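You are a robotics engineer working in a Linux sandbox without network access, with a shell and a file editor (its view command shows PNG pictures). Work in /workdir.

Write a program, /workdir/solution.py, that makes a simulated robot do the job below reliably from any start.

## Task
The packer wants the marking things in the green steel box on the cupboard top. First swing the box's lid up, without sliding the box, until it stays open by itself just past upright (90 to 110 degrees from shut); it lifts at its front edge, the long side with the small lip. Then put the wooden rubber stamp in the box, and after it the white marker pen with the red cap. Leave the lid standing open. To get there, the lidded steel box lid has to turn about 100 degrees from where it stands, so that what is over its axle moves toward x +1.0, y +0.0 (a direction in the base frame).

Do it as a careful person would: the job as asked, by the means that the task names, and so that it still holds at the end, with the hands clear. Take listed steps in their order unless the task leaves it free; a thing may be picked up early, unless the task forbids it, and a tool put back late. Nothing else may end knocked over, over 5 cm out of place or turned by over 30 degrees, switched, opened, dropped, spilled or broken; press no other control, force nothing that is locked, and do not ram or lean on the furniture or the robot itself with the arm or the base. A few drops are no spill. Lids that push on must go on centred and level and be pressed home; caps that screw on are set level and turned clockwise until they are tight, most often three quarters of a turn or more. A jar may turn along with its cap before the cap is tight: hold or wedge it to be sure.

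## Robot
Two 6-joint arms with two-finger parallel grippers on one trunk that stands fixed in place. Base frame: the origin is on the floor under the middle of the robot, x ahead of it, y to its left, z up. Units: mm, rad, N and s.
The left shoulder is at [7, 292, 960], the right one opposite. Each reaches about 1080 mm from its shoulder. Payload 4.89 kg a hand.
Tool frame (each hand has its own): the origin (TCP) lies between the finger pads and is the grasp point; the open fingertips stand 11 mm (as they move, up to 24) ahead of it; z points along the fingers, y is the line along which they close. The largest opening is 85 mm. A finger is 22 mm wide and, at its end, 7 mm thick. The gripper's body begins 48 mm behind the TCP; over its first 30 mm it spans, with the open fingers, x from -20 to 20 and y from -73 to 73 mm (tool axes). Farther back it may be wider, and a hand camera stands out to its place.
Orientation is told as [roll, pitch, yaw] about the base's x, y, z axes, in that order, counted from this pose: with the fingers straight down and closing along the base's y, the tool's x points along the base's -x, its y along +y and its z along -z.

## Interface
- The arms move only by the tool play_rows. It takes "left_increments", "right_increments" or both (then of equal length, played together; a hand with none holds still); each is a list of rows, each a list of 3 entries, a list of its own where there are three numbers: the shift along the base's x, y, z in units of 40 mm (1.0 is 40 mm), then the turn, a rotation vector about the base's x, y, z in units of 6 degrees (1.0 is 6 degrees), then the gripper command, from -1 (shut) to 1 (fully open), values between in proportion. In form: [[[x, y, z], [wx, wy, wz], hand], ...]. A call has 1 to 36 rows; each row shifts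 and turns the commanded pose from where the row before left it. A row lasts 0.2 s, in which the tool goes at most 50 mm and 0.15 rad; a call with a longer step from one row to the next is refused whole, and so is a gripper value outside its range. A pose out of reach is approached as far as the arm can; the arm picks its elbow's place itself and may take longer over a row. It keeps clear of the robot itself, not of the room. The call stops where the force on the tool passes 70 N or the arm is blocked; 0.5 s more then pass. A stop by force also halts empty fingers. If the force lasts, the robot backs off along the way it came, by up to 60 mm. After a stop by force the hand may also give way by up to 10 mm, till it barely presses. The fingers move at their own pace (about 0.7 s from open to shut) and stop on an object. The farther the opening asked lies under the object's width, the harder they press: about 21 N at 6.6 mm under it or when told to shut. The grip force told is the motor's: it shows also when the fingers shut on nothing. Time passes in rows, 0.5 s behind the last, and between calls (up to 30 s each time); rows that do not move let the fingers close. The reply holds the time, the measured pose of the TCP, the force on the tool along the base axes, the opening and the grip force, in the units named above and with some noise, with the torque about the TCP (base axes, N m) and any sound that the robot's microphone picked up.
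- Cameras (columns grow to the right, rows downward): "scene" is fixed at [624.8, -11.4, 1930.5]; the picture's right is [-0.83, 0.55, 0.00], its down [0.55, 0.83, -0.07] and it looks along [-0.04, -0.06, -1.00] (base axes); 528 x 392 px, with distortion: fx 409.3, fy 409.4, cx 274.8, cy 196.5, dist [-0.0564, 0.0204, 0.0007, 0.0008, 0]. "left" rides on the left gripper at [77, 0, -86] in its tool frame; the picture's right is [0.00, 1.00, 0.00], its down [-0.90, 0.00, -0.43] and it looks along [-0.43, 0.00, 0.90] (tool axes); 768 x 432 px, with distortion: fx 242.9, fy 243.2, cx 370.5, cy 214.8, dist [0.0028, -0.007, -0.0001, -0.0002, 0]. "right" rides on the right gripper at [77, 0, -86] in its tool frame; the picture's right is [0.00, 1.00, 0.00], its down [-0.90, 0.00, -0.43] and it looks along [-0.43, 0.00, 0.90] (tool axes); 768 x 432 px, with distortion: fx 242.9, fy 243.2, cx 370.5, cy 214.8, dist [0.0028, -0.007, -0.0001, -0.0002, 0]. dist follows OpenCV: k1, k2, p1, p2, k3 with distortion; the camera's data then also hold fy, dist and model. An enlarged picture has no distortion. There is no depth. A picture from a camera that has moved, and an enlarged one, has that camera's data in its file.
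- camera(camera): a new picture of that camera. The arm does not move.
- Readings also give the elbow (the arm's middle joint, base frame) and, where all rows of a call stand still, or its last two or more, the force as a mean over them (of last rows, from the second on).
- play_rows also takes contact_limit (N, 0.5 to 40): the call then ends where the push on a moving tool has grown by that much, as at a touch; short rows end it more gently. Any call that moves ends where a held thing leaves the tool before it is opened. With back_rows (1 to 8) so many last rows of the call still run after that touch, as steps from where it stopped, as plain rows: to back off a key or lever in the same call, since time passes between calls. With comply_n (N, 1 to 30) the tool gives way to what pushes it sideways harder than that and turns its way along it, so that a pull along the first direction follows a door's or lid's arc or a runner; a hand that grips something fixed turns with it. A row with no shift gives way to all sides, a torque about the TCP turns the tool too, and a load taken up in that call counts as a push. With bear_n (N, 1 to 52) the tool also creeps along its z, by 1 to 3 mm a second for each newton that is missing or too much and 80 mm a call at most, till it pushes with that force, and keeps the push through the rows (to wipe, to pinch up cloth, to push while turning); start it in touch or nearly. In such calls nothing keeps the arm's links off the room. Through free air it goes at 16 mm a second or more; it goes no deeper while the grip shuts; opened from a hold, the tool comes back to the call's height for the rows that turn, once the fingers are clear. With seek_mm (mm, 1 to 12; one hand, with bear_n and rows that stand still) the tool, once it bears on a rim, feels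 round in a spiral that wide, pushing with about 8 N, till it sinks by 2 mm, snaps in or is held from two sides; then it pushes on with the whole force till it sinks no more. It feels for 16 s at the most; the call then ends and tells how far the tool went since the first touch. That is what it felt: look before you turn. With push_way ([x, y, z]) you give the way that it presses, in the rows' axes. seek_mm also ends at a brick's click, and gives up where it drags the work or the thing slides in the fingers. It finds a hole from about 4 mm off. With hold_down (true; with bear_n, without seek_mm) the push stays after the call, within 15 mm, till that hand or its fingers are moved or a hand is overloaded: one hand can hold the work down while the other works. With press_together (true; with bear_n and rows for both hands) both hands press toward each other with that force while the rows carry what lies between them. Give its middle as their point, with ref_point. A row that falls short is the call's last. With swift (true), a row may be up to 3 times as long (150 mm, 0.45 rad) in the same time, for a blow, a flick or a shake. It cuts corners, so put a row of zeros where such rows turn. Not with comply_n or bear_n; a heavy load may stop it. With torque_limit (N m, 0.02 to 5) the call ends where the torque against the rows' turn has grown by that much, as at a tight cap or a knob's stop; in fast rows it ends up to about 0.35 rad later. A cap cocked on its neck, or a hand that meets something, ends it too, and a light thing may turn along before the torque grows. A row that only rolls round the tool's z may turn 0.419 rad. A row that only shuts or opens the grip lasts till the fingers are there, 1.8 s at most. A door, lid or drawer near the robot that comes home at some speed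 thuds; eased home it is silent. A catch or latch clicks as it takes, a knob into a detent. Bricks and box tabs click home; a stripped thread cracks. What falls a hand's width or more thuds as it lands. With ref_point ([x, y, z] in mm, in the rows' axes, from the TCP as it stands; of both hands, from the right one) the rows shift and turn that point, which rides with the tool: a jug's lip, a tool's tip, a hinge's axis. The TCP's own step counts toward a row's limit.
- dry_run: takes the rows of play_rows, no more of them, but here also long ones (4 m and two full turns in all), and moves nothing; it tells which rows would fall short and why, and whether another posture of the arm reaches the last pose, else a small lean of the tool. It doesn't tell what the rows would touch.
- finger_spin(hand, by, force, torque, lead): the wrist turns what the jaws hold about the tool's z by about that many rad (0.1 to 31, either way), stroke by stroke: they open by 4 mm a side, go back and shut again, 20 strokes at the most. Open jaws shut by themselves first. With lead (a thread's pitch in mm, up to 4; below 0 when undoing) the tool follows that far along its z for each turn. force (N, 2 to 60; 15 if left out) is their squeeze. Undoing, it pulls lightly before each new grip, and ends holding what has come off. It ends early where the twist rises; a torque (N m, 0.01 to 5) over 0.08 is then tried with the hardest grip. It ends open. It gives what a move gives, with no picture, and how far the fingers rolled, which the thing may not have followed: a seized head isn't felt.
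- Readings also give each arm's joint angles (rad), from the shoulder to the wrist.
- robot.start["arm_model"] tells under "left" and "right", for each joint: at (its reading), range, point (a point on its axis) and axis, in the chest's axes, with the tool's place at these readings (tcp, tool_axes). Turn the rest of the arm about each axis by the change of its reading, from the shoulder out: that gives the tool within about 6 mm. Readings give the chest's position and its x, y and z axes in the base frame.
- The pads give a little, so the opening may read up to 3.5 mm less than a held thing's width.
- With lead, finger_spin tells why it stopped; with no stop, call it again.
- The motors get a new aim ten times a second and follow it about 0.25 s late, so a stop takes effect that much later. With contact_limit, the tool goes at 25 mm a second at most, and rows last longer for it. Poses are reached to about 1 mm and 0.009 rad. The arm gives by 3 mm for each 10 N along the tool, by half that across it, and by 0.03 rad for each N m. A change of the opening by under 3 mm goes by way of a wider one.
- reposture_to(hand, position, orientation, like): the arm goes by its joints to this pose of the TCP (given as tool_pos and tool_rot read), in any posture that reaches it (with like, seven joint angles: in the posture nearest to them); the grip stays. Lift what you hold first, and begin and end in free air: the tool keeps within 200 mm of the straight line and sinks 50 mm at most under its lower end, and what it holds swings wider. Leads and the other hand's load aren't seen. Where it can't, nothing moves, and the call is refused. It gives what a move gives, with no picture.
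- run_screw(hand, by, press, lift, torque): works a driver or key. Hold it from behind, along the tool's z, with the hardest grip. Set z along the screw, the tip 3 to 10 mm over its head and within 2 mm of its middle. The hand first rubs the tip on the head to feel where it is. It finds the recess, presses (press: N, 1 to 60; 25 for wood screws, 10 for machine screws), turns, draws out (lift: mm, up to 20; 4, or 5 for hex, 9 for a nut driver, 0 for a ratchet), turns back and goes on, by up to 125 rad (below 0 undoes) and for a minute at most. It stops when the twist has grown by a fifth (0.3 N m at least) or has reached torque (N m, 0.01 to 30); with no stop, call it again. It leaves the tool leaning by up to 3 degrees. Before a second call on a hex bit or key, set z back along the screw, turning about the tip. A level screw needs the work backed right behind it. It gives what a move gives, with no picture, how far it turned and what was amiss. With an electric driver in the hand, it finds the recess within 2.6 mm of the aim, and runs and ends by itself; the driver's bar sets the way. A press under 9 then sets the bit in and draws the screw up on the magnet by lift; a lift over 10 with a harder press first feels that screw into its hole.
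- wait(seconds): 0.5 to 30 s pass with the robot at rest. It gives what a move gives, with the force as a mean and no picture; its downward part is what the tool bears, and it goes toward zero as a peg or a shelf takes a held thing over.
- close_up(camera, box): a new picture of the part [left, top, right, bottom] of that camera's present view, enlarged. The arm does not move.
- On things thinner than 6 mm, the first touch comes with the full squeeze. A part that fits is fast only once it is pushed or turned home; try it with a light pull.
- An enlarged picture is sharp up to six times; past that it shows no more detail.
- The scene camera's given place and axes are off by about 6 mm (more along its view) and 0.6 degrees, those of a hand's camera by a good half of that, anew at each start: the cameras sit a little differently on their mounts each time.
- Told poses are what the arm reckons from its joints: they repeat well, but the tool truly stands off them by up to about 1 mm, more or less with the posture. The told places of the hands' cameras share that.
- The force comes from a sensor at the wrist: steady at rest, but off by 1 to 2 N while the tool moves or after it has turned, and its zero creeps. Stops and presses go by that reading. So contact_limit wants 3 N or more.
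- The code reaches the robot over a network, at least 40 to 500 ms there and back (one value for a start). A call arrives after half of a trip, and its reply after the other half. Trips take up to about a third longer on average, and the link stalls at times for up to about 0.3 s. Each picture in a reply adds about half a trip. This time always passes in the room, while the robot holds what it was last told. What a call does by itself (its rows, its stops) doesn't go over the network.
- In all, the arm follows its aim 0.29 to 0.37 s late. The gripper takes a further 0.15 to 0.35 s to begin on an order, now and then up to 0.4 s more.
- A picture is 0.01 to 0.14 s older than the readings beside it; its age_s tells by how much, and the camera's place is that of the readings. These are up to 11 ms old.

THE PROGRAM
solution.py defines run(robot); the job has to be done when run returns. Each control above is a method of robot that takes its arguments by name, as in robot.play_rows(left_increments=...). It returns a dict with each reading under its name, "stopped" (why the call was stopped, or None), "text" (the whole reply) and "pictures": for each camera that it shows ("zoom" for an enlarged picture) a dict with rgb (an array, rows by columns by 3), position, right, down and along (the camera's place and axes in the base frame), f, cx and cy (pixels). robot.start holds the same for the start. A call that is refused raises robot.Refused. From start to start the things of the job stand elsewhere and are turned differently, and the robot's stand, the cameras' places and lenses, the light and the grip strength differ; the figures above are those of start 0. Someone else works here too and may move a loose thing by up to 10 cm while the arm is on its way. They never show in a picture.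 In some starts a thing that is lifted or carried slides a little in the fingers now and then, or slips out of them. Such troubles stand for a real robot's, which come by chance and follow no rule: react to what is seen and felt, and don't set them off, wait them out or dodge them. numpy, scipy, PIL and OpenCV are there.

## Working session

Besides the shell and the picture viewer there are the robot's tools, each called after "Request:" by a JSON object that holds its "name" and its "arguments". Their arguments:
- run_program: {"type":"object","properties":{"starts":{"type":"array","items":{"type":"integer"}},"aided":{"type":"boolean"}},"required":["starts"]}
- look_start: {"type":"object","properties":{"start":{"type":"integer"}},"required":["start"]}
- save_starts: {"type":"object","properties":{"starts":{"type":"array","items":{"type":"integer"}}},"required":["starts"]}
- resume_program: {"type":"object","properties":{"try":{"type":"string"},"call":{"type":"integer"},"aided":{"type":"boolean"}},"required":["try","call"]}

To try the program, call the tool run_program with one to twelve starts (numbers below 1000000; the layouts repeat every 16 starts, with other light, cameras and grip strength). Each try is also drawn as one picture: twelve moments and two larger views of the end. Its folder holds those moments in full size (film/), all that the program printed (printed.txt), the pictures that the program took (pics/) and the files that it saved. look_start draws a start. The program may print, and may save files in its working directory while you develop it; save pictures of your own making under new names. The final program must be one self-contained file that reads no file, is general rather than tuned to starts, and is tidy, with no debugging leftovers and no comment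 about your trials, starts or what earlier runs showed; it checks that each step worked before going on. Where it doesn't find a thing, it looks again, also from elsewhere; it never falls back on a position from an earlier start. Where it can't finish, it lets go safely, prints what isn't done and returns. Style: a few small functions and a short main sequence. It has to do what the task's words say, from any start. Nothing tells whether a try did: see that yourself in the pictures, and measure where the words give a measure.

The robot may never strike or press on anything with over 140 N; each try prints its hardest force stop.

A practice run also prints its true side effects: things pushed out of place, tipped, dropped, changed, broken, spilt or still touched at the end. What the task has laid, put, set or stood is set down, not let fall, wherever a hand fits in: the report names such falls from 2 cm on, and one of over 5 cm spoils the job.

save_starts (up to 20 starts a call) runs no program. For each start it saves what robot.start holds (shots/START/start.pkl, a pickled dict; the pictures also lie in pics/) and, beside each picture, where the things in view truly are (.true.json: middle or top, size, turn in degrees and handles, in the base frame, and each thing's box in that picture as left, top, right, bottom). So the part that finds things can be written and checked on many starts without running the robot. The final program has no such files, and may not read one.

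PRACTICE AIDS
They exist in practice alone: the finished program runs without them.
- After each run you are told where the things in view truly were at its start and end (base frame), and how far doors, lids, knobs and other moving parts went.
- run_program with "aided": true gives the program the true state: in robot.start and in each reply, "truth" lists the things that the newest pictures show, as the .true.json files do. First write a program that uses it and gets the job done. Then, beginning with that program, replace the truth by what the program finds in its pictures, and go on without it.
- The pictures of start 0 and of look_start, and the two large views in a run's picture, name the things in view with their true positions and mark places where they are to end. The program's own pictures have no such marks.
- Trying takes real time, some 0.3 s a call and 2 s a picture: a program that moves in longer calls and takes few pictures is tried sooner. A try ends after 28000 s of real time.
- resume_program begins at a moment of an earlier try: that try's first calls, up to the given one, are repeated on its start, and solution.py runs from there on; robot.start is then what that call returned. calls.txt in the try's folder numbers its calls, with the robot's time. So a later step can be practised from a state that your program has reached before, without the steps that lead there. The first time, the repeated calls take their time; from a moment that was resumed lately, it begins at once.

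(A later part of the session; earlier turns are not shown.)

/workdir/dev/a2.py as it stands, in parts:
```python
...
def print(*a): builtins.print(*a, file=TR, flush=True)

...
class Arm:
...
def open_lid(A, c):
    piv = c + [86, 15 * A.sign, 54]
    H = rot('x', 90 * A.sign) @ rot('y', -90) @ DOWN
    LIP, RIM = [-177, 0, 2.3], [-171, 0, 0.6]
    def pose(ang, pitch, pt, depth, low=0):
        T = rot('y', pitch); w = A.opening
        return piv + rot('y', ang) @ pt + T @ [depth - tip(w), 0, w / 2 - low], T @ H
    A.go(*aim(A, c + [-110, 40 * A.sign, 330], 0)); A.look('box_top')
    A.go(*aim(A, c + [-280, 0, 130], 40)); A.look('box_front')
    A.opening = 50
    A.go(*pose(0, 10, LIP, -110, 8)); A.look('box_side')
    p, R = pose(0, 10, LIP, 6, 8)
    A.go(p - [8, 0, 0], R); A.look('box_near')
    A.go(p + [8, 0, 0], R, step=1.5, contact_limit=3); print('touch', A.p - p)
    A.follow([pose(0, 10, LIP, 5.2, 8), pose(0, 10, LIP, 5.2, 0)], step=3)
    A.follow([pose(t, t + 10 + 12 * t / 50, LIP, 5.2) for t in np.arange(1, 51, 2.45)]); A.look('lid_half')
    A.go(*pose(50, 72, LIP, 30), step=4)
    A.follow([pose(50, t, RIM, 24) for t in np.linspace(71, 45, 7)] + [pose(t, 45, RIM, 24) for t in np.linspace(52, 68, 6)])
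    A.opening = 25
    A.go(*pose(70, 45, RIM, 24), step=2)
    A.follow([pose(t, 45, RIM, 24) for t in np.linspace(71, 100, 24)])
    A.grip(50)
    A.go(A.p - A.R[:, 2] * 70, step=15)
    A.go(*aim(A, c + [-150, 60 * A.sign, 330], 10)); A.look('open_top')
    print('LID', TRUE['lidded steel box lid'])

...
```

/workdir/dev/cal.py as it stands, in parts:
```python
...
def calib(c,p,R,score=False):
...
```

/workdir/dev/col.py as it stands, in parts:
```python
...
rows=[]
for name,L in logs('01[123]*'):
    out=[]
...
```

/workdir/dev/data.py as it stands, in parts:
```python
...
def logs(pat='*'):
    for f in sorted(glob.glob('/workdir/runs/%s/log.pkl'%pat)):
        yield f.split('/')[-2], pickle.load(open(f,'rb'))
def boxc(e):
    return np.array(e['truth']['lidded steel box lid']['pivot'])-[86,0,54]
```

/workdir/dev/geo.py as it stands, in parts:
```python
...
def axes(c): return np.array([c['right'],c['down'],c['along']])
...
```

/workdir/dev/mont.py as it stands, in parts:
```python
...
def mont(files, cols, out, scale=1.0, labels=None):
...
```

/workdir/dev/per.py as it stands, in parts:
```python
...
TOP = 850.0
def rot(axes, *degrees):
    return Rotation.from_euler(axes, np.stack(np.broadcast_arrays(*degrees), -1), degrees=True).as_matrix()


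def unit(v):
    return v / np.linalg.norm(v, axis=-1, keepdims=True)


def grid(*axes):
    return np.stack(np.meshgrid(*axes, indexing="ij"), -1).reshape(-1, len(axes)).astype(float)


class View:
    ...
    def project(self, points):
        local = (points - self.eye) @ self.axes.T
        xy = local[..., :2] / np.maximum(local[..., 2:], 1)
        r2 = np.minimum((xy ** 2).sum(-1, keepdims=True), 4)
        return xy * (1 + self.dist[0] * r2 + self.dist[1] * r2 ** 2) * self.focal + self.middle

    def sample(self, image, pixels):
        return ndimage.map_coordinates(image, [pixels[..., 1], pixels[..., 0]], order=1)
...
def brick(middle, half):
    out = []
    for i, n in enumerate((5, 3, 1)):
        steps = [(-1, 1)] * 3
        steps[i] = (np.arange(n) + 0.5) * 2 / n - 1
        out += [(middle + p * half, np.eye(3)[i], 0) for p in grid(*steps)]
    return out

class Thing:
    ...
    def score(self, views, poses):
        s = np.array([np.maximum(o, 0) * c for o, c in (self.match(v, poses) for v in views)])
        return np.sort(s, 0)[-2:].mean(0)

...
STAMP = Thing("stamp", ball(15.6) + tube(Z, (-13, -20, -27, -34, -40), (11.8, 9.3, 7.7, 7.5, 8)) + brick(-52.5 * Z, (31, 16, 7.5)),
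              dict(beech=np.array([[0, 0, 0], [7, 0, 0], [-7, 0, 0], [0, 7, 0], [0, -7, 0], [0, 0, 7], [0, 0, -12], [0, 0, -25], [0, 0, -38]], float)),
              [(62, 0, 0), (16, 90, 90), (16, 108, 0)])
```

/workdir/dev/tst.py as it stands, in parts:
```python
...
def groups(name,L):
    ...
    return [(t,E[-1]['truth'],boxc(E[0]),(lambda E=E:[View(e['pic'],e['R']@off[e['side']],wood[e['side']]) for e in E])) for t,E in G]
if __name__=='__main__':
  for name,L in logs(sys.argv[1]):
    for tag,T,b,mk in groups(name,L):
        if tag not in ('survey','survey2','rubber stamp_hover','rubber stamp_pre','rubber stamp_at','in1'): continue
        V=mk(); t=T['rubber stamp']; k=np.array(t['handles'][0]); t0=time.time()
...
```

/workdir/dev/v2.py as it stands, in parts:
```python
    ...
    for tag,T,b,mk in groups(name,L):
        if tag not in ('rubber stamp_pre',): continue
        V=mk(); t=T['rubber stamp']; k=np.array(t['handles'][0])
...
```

View /workdir/dev/m0.png

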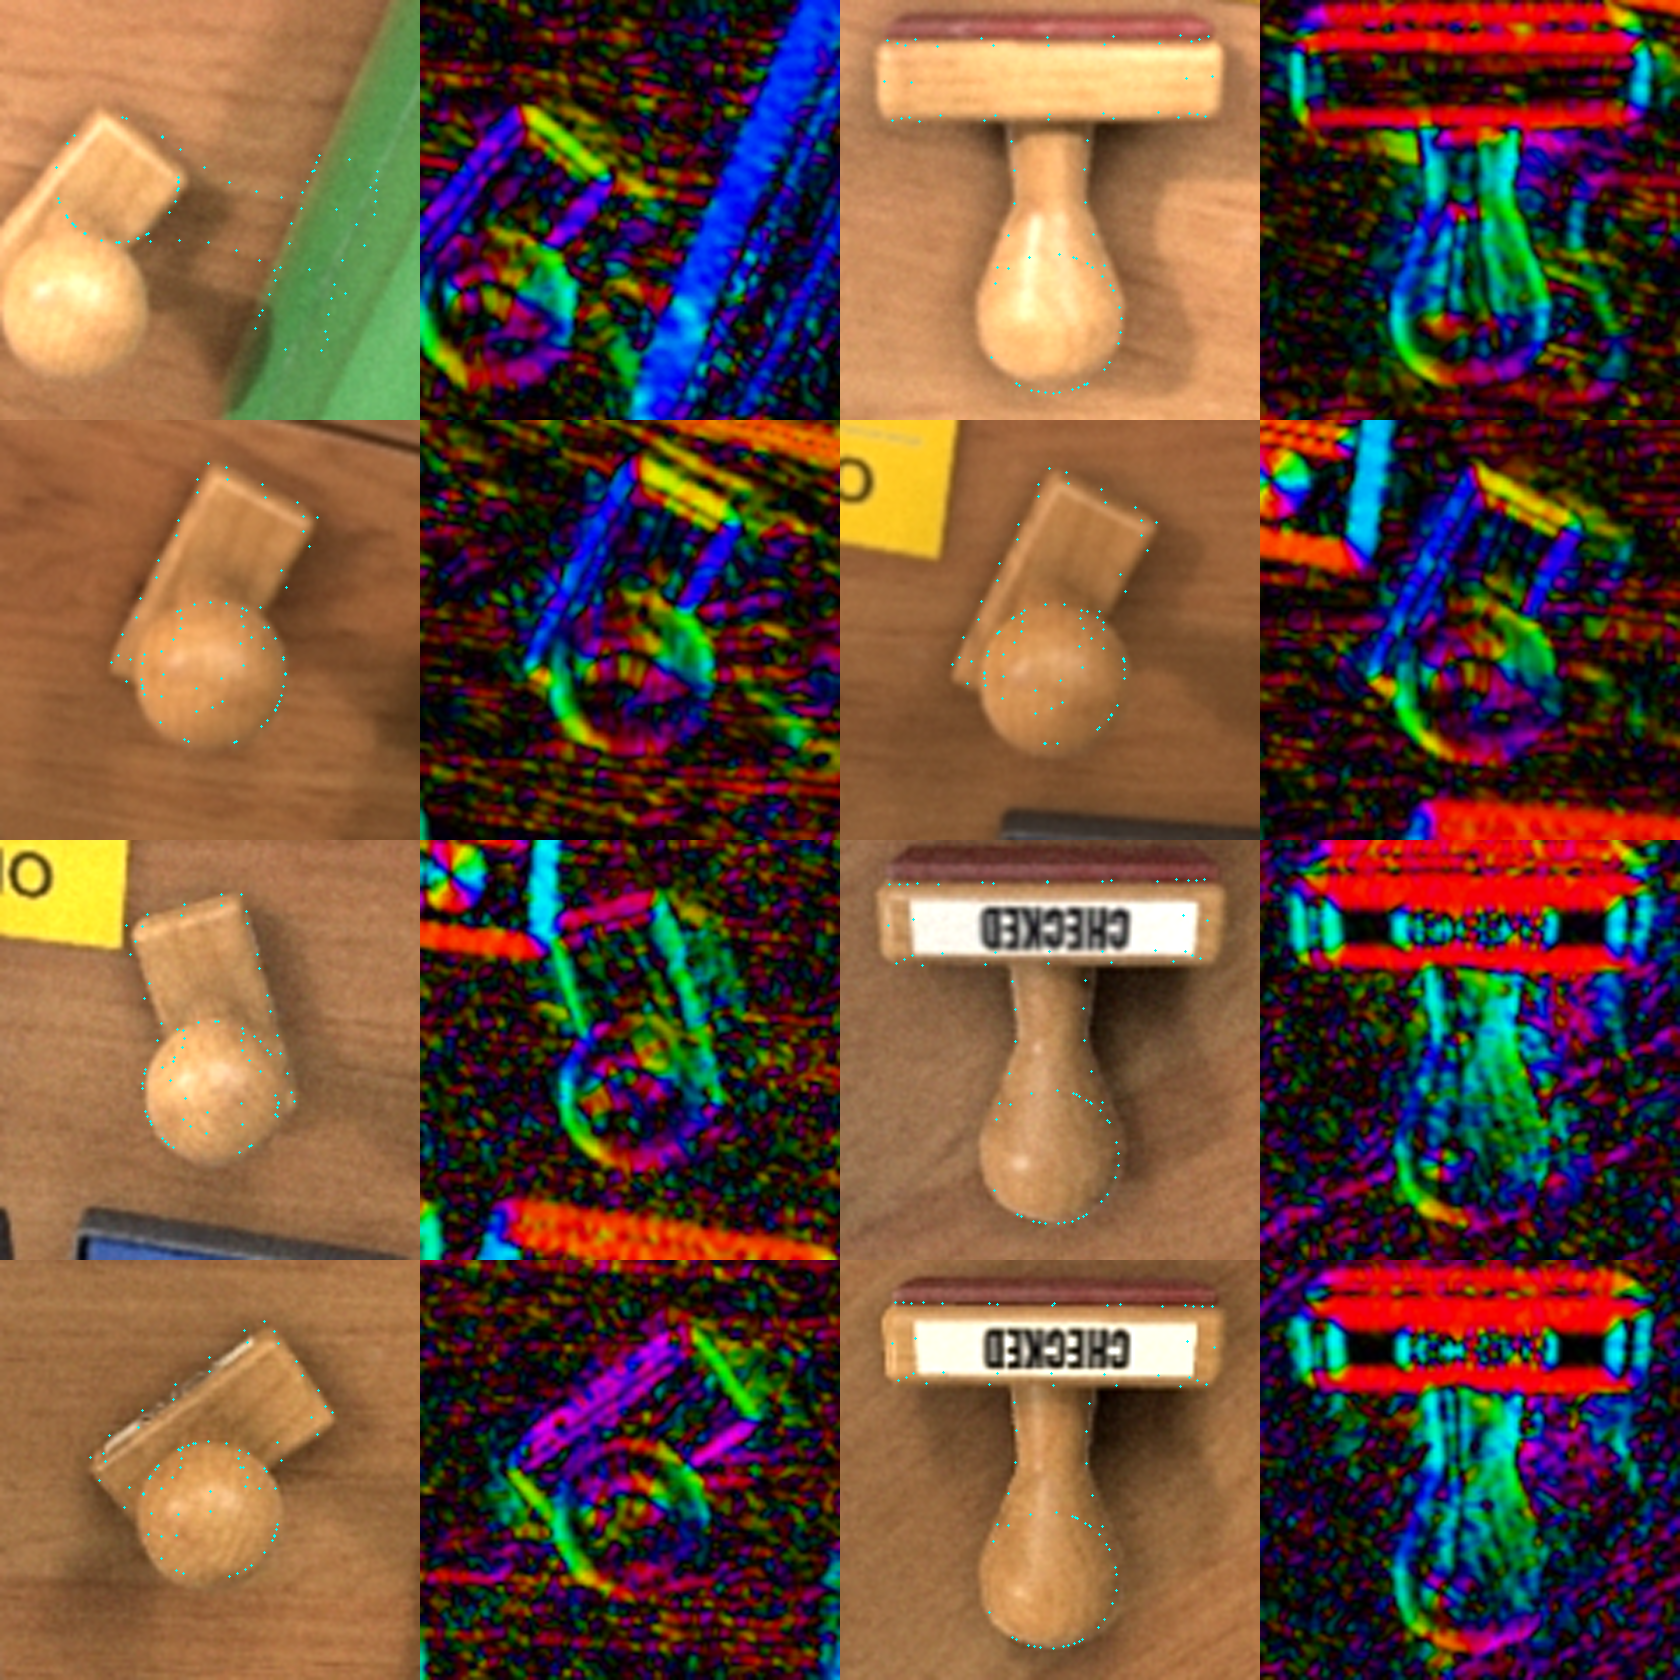

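```bash
cd /workdir/dev; cat > exp1.py <<'E'
import per, sys, time, pickle
from per import *; from data import *; from tst import groups
class V2(View):
    def prep(s, sc, sl, eps, sm, wa, wb):
        f=np.log(s.rgb+4); L=cv2.GaussianBlur(f.mean(2),(0,0),sl)
        c=cv2.GaussianBlur(np.dstack([f[...,1]-f[...,0],f[...,2]-f[...,1]]),(0,0),sc)
        scaled=np.dstack([L,c*[wa,wb]]).astype(np.float32)
        slope = cv2.Sobel(scaled, -1, 1, 0) + 1j * cv2.Sobel(scaled, -1, 0, 1)
        e=(slope**2).sum(2)/((abs(slope)**2).sum(2)+eps)
        s.edges=ndimage.gaussian_filter(e,sm).astype(np.complex64)
        s.colours['any']=np.maximum(np.maximum(s.colours['beech'],s.colours['red']),s.colours['white'])
RING=np.exp(1j*np.arange(24)*np.pi/12)
class T2(Thing):
    vis=True; power=1
    def match(self, view, poses):
        at, R = poses[:, None, :3], rot("ZYZ", *poses[:, 3:].T).transpose(0, 2, 1)
        Rt=R.transpose(0,2,1)
        eye=(view.eye-at)@Rt
        tang=np.concatenate([np.broadcast_to(self.tangents,(len(poses),)+self.tangents.shape), (np.c_[RING.real,RING.imag]@view.axes[:2])@Rt],1)
        pts=np.r_[self.points,np.zeros((24,3))]; rad=np.r_[self.radii,np.full(24,15.6)]
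        ray=unit(eye-pts)
        rim=pts+unit(np.cross(tang,ray))*rad[:,None]
        w=np.ones(rim.shape[:2])
        if self.vis:
            t=-(rim*ray).sum(-1); near=rim+ray*np.maximum(t,0)[...,None]
            w=(np.linalg.norm(near,axis=-1)>15)&(abs(rim+2*ray+52.5*Z)>[30.9,15.9,7.4]).any(-1)&~((rim[...,2]<-5)&(rim[...,2]>-16)&(np.hypot(rim[...,0],rim[...,1])<10))
        pixels=view.project(rim@R+at)
        along=(view.project((rim+tang)@R+at)-pixels)@[1,1j]
        e=-(view.sample(view.edges,pixels)*(abs(along)/along)**2).real
        outline=(e*w).sum(1)/(w.sum(1)+5)
        colour=np.concatenate([view.sample(view.colours[c], view.project(p @ R + at)) for c, p in self.spots.items()], 1).mean(1)
        return outline,colour**self.power
edges=[(s*Z,side*Z,r) for s,r in zip((-8,-13,-18,-24,-30,-36,-41),(14,11.8,9.8,8.2,7.5,7.6,8.1)) for side in (1,-1)]+brick(-52.5*Z,(30.5,15.5,7.5))
sp=STAMP.spots['beech']
M={'plain':T2('s',edges,dict(beech=sp),STAMP.rests),
   'block':T2('s',edges,dict(beech=sp,any=grid([-24,-12,12,24],[-8,8],[-50])),STAMP.rests)}
def sets(pat):
  for name,L in logs(pat):
    for tag,T,b,mk in groups(name,L):
        if tag in ('survey','survey2','rubber stamp_hover'):
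            V=mk()
            if len(V)<2: continue
            for v in V: v.__class__=V2
            t=T['rubber stamp']; k=np.array(t['handles'][0])
            yield name,tag,V,k,t,((b+[-110,-750,0],b+[400,750,0]) if 'survey' in tag else (k-250,k+250))
def search(m,views,lo,hi,avoid=None,n=1500):
    rng=np.random.default_rng(0); out=[]
    for height,tilt,spin in m.rests:
        cells=grid(np.arange(lo[0],hi[0],3),np.arange(lo[1],hi[1],3),[TOP+height])
        if avoid is not None: cells=cells[np.linalg.norm(cells[:,:2]-avoid[:2],axis=1)>110]
        like=np.sort([v.sample(v.colours['beech'],v.project(cells)) for v in views],0)[-2:].mean(0)
        cells=cells[np.argsort(-like)[:n]]; cells=np.resize(cells,(n,3))
        poses=np.c_[cells,rng.uniform(-180,180,n),np.tile([tilt,spin],(n,1))]
        for spread in (6,5,4,3,2,1.5,1,.5):
            poses=poses[np.argsort(-m.score(views,poses))[:20]]; more=np.repeat(poses,10,0)
            poses=np.r_[poses,more+rng.normal(size=more.shape)*spread*[1,1,.5,4,1*(tilt>0),0]]
        s=m.score(views,poses); out.append((s.max(),poses[s.argmax()]))
    return out
if __name__=='__main__':
    CFG=eval(sys.argv[1]); res={}
    for name,tag,V,k,t,(lo,hi) in sets('013*'):
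        for key,(mod,prep,pw) in CFG.items():
            for v in V: v.prep(*prep)
            m=M[mod]; m.power=pw
            F=search(m,V,k-25,k+25); s,p=max(F,key=lambda f:f[0]); up=t['tilt']<20
            other=max(f[0] for i,f in enumerate(F) if (i==0)!=up)
            fs=max(f[0] for f in search(m,V,lo,hi,k))
            res.setdefault(key,[]).append((s,fs,other,*(p[:3]-k)))
    for key,r in res.items():
        r=np.array(r); print(key,'true min/med %.2f %.2f'%(r[:,0].min(),np.median(r[:,0])),'false max/med %.2f %.2f'%(r[:,1].max(),np.median(r[:,1])),'ratio min %.2f'%(r[:,0]/r[:,1]).min(),'mode ratio min/med %.2f %.2f'%((r[:,0]/r[:,2]).min(),np.median(r[:,0]/r[:,2])),'err',r[:,3:].mean(0).round(1),r[:,3:].std(0).round(1))
E
export OMP_NUM_THREADS=1 OPENBLAS_NUM_THREADS=1
time (python3 exp1.py "dict(a=('plain',(.9,.9,.1,.8,3,1.5),1),b=('block',(.9,.9,.1,.8,3,1.5),1),c=('block',(1.5,.7,.1,.7,3,1.5),1))" > o1.txt & python3 exp1.py "dict(d=('block',(1.5,.7,.3,.7,3,1.5),1),e=('block',(1.5,.7,.04,.7,3,1.5),1),f=('block',(1.5,.7,.1,.7,5,3),1))" > o2.txt; wait); cat o1.txt o2.txt
```

```text
a true min/med 0.32 0.43 false max/med 0.22 0.17 ratio min 1.91 mode ratio min/med 1.32 1.78 err [-0.1 -0.8 -0.6] [1.6 1.1 2.3]
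b true min/med 0.25 0.40 false max/med 0.23 0.15 ratio min 1.53 mode ratio min/med 1.46 1.99 err [ 0.5 -0.9 -0.5] [2.3 1.1 2.7]
c true min/med 0.25 0.41 false max/med 0.23 0.15 ratio min 1.70 mode ratio min/med 1.39 1.99 err [ 0.1 -0.9 -0.5] [1.8 1.2 2.7]
d true min/med 0.22 0.34 false max/med 0.22 0.13 ratio min 1.48 mode ratio min/med 1.40 2.05 err [ 0.3 -0.9  0.1] [2.1 1.2 2.6]
e true min/med 0.27 0.46 false max/med 0.25 0.17 ratio min 1.70 mode ratio min/med 1.36 2.02 err [ 0.3 -1.  -0.5] [2.3 1.2 2.8]
f true min/med 0.26 0.44 false max/med 0.24 0.16 ratio min 1.67 mode ratio min/med 1.38 1.98 err [ 0.2 -0.8 -0.6] [2.  1.1 2.3]
real	7m44.010s
user	14m56.155s
sys	0m1.939s
```

```bash
cd /workdir/dev; cat > box1.py <<'E'
from per import *; from data import *; import cal, sys, time
HINGE=np.array([86.,0,54])
def ring(hx,hy,z,r=7.5):
    a=np.radians([0,30,60,90]); q=np.c_[hx-r+r*np.cos(a),hy-r+r*np.sin(a),np.full(4,z)]
    return np.concatenate([q*s for s in grid((1,-1),(1,-1),[1])])
def model(m):
    return np.r_[ring(m[0],m[1],0),ring(m[2],m[3],53)], np.r_[ring(m[2],m[3],54.5),ring(m[2]-m[4],m[3]-m[4],m[5]),ring(m[2]-m[6],m[3]-m[6],m[7])], grid((m[8],-83),(-35,35),(56,64))
M0=np.array([76,116,84.5,125,2,75,7,82,-91.])
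def contour(v):
    _,a,b=v.tone.transpose(2,0,1)
    m=((a>A0)&(b<B0)).astype(np.uint8)
    cs,_=cv2.findContours(m,cv2.RETR_EXTERNAL,cv2.CHAIN_APPROX_NONE)
    p=max(cs,key=cv2.contourArea)[:,0].astype(float)
    return p[np.linspace(0,len(p)-1,150).astype(int)]
def contour(v):
    f=cv2.GaussianBlur(v.rgb,(0,0),.7)+3
    m=((f[...,1]>THR*np.maximum(f[...,0],f[...,2]))&(f[...,1]>20)).astype(np.uint8)
    cs,_=cv2.findContours(m,cv2.RETR_EXTERNAL,cv2.CHAIN_APPROX_NONE)
    p=max(cs,key=cv2.contourArea)[:,0].astype(float)
    return p[np.linspace(0,len(p)-1,150).astype(int)]
THR=1.12
def parts(pose,m):
    body,lid,lip=model(m); S=rot('Y',pose[4]); T=rot('Z',pose[3])
    return [p@T.T+pose[:3] for p in (body,(lid-HINGE)@S.T+HINGE,(lip-HINGE)@S.T+HINGE)]
def resid(pose,V,m=M0):
    P=parts(pose,m); out=[]
    for v,E in V:
        o=[]
        for p in P:
            q=v.project(p); h=q[cv2.convexHull(q.astype(np.float32),returnPoints=False)[:,0]]
            n=unit(np.roll(h,-1,0)-h)[:,::-1]*[1,-1]
            o.append((E@n.T-(h*n).sum(1)).max(1))
        out.append(np.min(o,0)+.5)
    return np.concatenate(out)
def allviews():
  for name,L in logs('01[123]*'):
    off={}
    for s in ('left','right'):
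        e=[e for e in L if e['side']==s and e['tag']=='survey'][0]; off[s]=cal.calib(e['pic'],e['p'],e['R'])
    D={}
    for e in L:
        if e['tag'] in ('survey','survey2','box_top','box_front','box_side','box_near','open_top','in1','in2','lid_half') and e['side']!='scene':
            v=View(e['pic'],e['R']@off[e['side']]); t=np.r_[boxc(e),0,e['truth']['lidded steel box lid']['now']]; v.edges=v.colours=v.tone=None
            D.setdefault(e['tag'],[]).append((v,contour(v),t))
    yield name,D
if __name__=='__main__':
    A=list(allviews())
    def report(m):
      for tags in (['survey'],['box_top'],['box_front'],['box_top','box_front'],['box_top','box_front','box_side'],['box_side'],['open_top'],['survey2']):
        r=[]
        for name,D in A:
            if tags[0] not in D: continue
            V=[x[:2] for t in tags for x in D[t]]; t=D[tags[0]][0][2]
            W=np.array([0,0,0,0,1e3*(t[4]<5)])+1e-3
            s=least_squares(lambda x:np.r_[resid(x,V,m),(x-t)*W],t+[6,-5,5,2,0 if t[4]<5 else -8],loss='cauchy')
            r.append(np.r_[s.x-t,np.mean(abs(s.fun)<2)])
        r=np.array(r); print(tags,'mean',r.mean(0).round(2),'sd',r.std(0).round(2),'max',abs(r[:,:5]).max(0).round(1))
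    report(M0)
    V=[x for n,D in A for t in ('survey','box_top','box_front','box_side','open_top') for x in D[t]]
    m=least_squares(lambda m:np.concatenate([resid(x[2],[x[:2]],m) for x in V]),M0,loss='cauchy').x; print(m.round(1)); report(m)
E
export OMP_NUM_THREADS=1 OPENBLAS_NUM_THREADS=1; time python3 box1.py
```

```text
Traceback (most recent call last):
  File "/workdir/dev/box1.py", line 58, in <module>
    report(M0)
    ~~~~~~^^^^
  File "/workdir/dev/box1.py", line 55, in report
    s=least_squares(lambda x:np.r_[resid(x,V,m),(x-t)*W],t+[6,-5,5,2,0 if t[4]<5 else -8],loss='cauchy')
  File "/workdir/dev/box1.py", line 55, in <lambda>
    s=least_squares(lambda x:np.r_[resid(x,V,m),(x-t)*W],t+[6,-5,5,2,0 if t[4]<5 else -8],loss='cauchy')
                                   ~~~~~^^^^^^^
  File "/workdir/dev/box1.py", line 30, in resid
    q=v.project(p); h=q[cv2.convexHull(q.astype(np.float32),returnPoints=False)[:,0]]
                        ~~~~~~~~~~~~~~^^^^^^^^^^^^^^^^^^^^^^^^^^^^^^^^^^^^^^^^^
cv2.error: OpenCV(4.12.0) /io/opencv/modules/imgproc/src/convhull.cpp:143: error: (-215:Assertion failed) total >= 0 && (depth == CV_32F || depth == CV_32S) in function 'convexHull'


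real	0m20.566s
user	0m18.444s
sys	0m2.023s
```

```bash
cd /workdir/dev; sed -i "s/S=rot('Y',pose\[4\]); T=rot('Z',pose\[3\])/S=rot('YZ',pose[4],0); T=rot('YZ',0,pose[3])/" box1.py; export OMP_NUM_THREADS=1 OPENBLAS_NUM_THREADS=1; time python3 box1.py
```

```text
['survey'] mean [ 0.17 -0.38 -1.46 -0.03 -0.    0.8 ] sd [0.83 2.09 1.6  0.22 0.   0.1 ] max [2.2 5.  6.4 0.6 0. ]
['box_top'] mean [ 0.94 -0.67 -0.58  0.07  0.    0.96] sd [0.79 1.39 0.92 0.2  0.   0.01] max [2.6 4.5 1.9 0.5 0. ]
['box_front'] mean [ 4.95 -1.89 -1.79 -0.04 -0.    0.61] sd [2.92 2.81 1.9  0.36 0.   0.04] max [10.8  7.1  5.9  0.7  0. ]
['box_top', 'box_front'] mean [ 1.13 -0.69 -0.42  0.07 -0.    0.74] sd [0.73 1.29 0.85 0.2  0.   0.05] max [2.6 4.3 1.7 0.5 0. ]
['box_top', 'box_front', 'box_side'] mean [ 1.27 -0.63 -0.38  0.04 -0.    0.72] sd [0.69 1.08 1.14 0.19 0.   0.09] max [2.6 3.8 1.9 0.4 0. ]
['box_side'] mean [ 4.   -0.75 -1.35 -0.45 -0.    0.84] sd [1.67 1.55 2.23 1.24 0.   0.04] max [9.1 3.5 4.7 2.  0. ]
['open_top'] mean [ 0.14 -0.52 -1.49 -0.   -3.35  0.87] sd [ 1.05  1.64  1.01  0.15 12.9   0.13] max [ 2.2  5.1  3.4  0.4 54.9]
['survey2'] mean [-0.3  -0.78 -0.53  0.07 -0.57  0.73] sd [0.67 0.98 0.99 0.1  0.38 0.04] max [1.7 2.1 1.9 0.2 1.2]
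[ 75.4 115.4  83.9 124.9   2.6  75.8   5.2  78.9 -89.5]
['survey'] mean [-0.04 -0.77  0.19 -0.07  0.    0.84] sd [1.33 1.85 1.54 0.23 0.   0.1 ] max [3.7 5.2 4.5 0.6 0. ]
['box_top'] mean [ 0.1  -0.58  0.48  0.05  0.    0.96] sd [0.77 1.36 0.92 0.19 0.   0.01] max [1.8 4.7 2.7 0.5 0. ]
['box_front'] mean [ 0.8  -0.83  0.58 -0.04 -0.    0.7 ] sd [0.72 1.09 0.93 0.41 0.   0.05] max [2.6 3.8 2.4 0.8 0. ]
['box_top', 'box_front'] mean [ 0.19 -0.66  0.65  0.04 -0.    0.83] sd [0.71 1.31 0.78 0.21 0.   0.03] max [1.6 4.6 2.7 0.5 0. ]
['box_top', 'box_front', 'box_side'] mean [ 0.17 -0.61  0.72  0.06 -0.    0.79] sd [0.74 1.13 1.14 0.2  0.   0.07] max [1.6 4.1 2.9 0.5 0. ]
['box_side'] mean [-0.49 -0.36  1.3  -0.01 -0.    0.83] sd [1.37 1.27 2.32 0.42 0.   0.03] max [2.8 2.1 7.7 0.9 0. ]
['open_top'] mean [-0.58 -0.47 -0.69 -0.   -6.15  0.87] sd [ 1.06  1.6   1.29  0.15 18.02  0.13] max [ 2.1  5.   3.8  0.4 56. ]
['survey2'] mean [-0.72 -0.85  0.    0.1  -0.02  0.76] sd [0.67 1.01 1.14 0.07 0.28 0.03] max [2.3 2.1 1.8 0.2 0.5]
real	0m45.556s
user	0m43.500s
sys	0m2.052s
```

```bash
cd /workdir/dev; cat > map1.py <<'E'
from tst import *; from mont import mont
def bare(v):
    light,a,b=cv2.GaussianBlur(v.tone,(0,0),1.2).transpose(2,0,1)
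    m=(abs(a)<0.085)&(b>-0.17)&(b<0.1)&(light>-0.6)
    return ndimage.binary_opening(m,iterations=2)
def carve(V,b):
    ax=np.arange(-100,401,10.),np.arange(-750,751,10.),np.arange(5,300,10.)
    P=grid(*ax)+b; free=np.zeros(len(P),bool)
    for v in V: free|=v.sample(bare(v).astype(np.float32),v.project(P))>.5
    solid=~free.reshape([len(a) for a in ax])
    solid=ndimage.binary_opening(solid,np.ones((3,3,1)))
    return solid
if __name__=='__main__':
  ims=[]
  for name,L in logs('013_start[23][5679]'):
    tag,T,b,mk=groups(name,L)[0]; V=mk()
    sc=View([e for e in L if e['side']=='scene' and e['tag']=='survey'][0]['pic'])
    for v in (V[1],V[4],sc):
        im=v.rgb[...,::-1].copy(); im[bare(v)]=im[bare(v)]*.5+[128,0,0]; ims.append(cv2.resize(im.astype(np.uint8),(560,315)))
    H=[]
    for vs in (V,V+[sc]):
        s=carve(vs,b); h=(s*np.arange(1,31)).max(2); H.append(cv2.resize(cv2.applyColorMap((h*8).astype(np.uint8),cv2.COLORMAP_TURBO),(560,157),interpolation=cv2.INTER_NEAREST))
    ims.append(np.vstack(H))
  mont(ims,4,'m0.png',.85)
E
python3 map1.py
```

```text
(no output)
```

View /workdir/dev/m0.png

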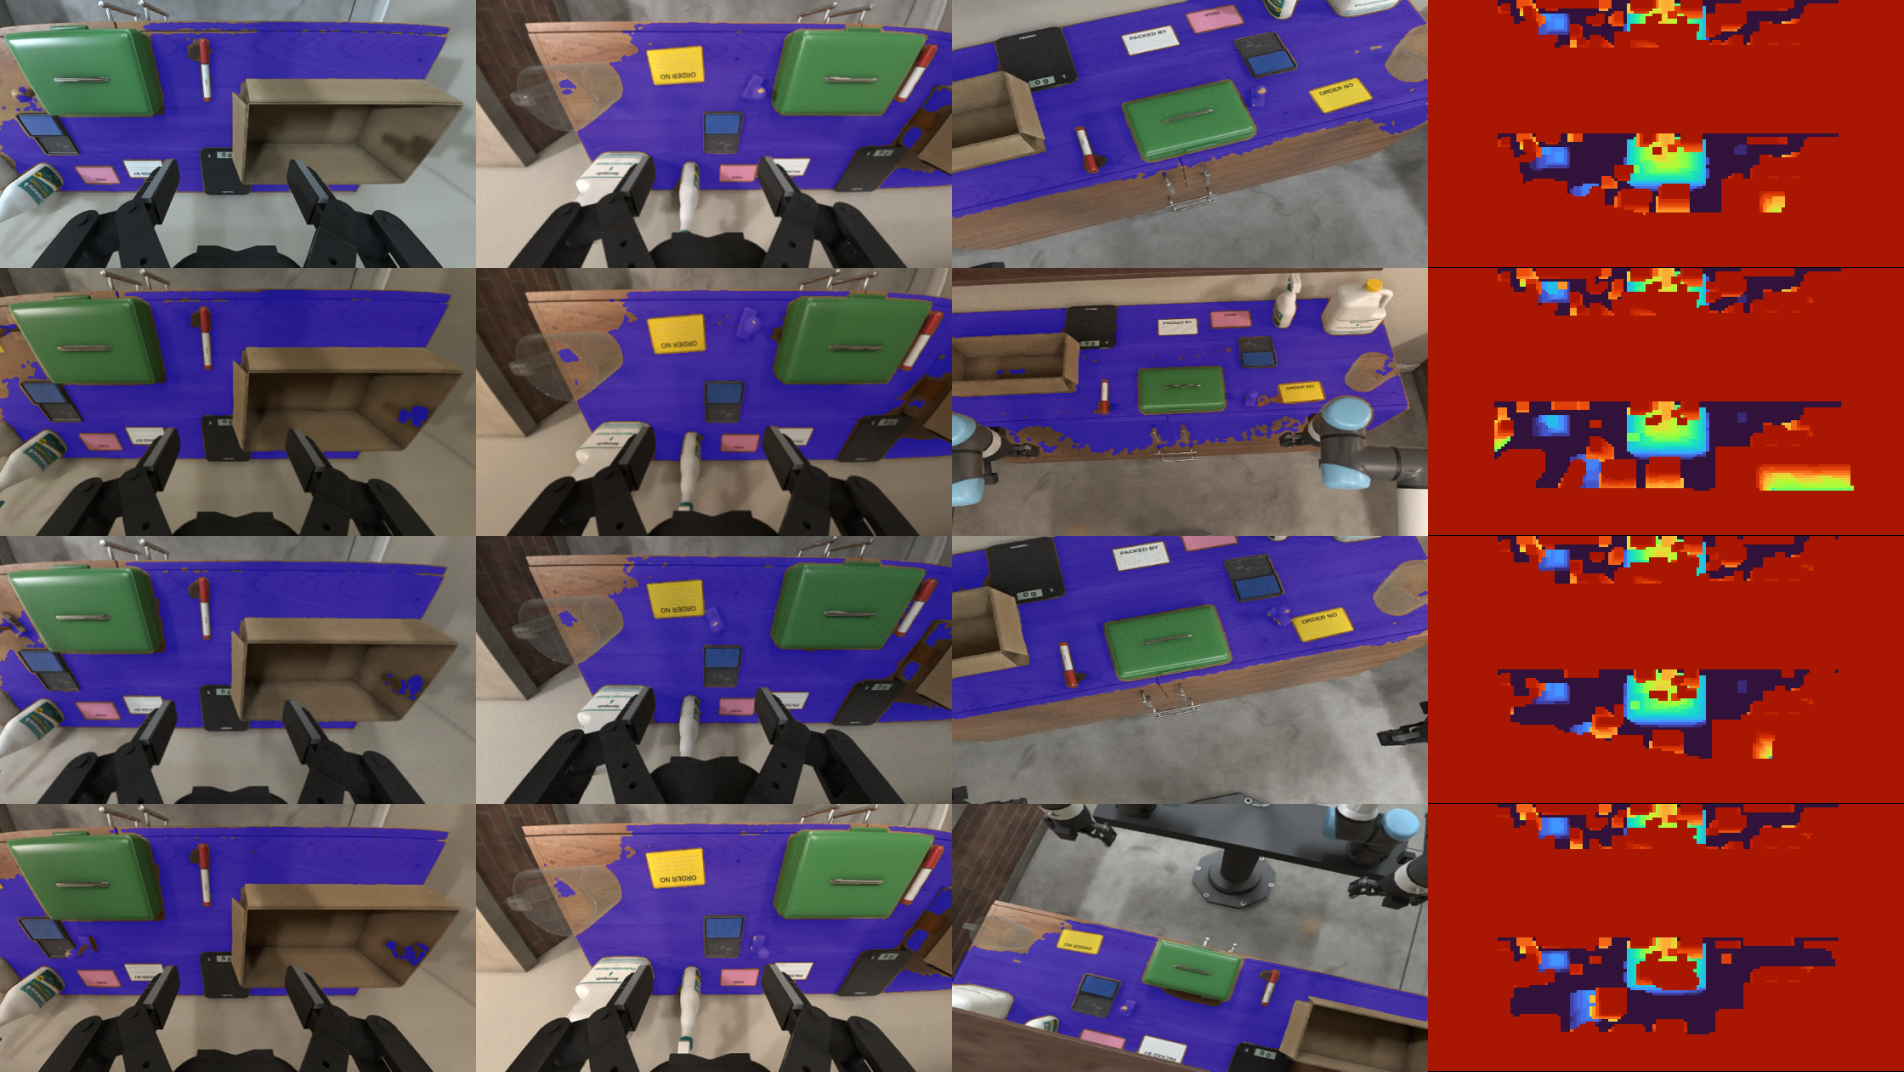

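```bash
cd /workdir/dev; cat > map1.py <<'E'
from tst import *; from mont import mont
def bare(v):
    light,a,b=cv2.GaussianBlur(v.tone,(0,0),1.2).transpose(2,0,1)
    m=(abs(a)<0.085)&(b>-0.17)&(b<0.1)&(light>-0.6)
    m|=((abs(a-0.9*b)>0.3)|(b>0.75))&(light>-.8)
    return ndimage.binary_opening(ndimage.binary_closing(m,iterations=2),iterations=3)
def carve(V,b,need=1,mode=0):
    ax=np.arange(-100,401,10.),np.arange(-750,751,10.),np.arange(5,260,10.)
    P=grid(*ax)+b; free=np.zeros(len(P))
    for v in V: free+=v.sample(bare(v).astype(np.float32),v.project(P))>.5
    solid=(free<need).reshape([len(a) for a in ax])
    solid=ndimage.binary_opening(solid,np.ones((3,3,1)))
    if mode==0:
        for k in range(1,solid.shape[2]): solid[...,k]&=ndimage.binary_dilation(solid[...,k-1])
    else:
        solid&=ndimage.binary_dilation(np.cumprod(solid,2),np.ones((9,9,1)))
    return solid
if __name__=='__main__':
  ims=[]
  for name,L in logs('013_start[23][5679]'):
    tag,T,b,mk=groups(name,L)[0]; V=mk()
    sc=View([e for e in L if e['side']=='scene' and e['tag']=='survey'][0]['pic'])
    for v in (V[4],):
        im=v.rgb[...,::-1].copy(); im[bare(v)]=im[bare(v)]*.5+[128,0,0]; ims.append(cv2.resize(im.astype(np.uint8),(604,408)))
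    for mode in (0,1):
      H=[]
      for vs in (V,V+[sc]):
        s=carve(vs,b,1,mode); h=(s*np.arange(1,27)).max(2); im=cv2.resize(cv2.applyColorMap((h*9.5).astype(np.uint8),cv2.COLORMAP_TURBO),(604,204),interpolation=cv2.INTER_NEAREST)
        px=lambda x,y:(int((y+755)*.4),int((x+105)*.4))
        cv2.rectangle(im,px(1,304),px(228,712),(255,255,255)); cv2.circle(im,px(28,-575),24,(255,255,255)); cv2.rectangle(im,px(123,-322),px(233,-178),(255,255,255))
        H.append(im)
      ims.append(np.vstack(H))
  mont(ims,3,'m0.png',1)
E
python3 map1.py
```

```text
(no output)
```

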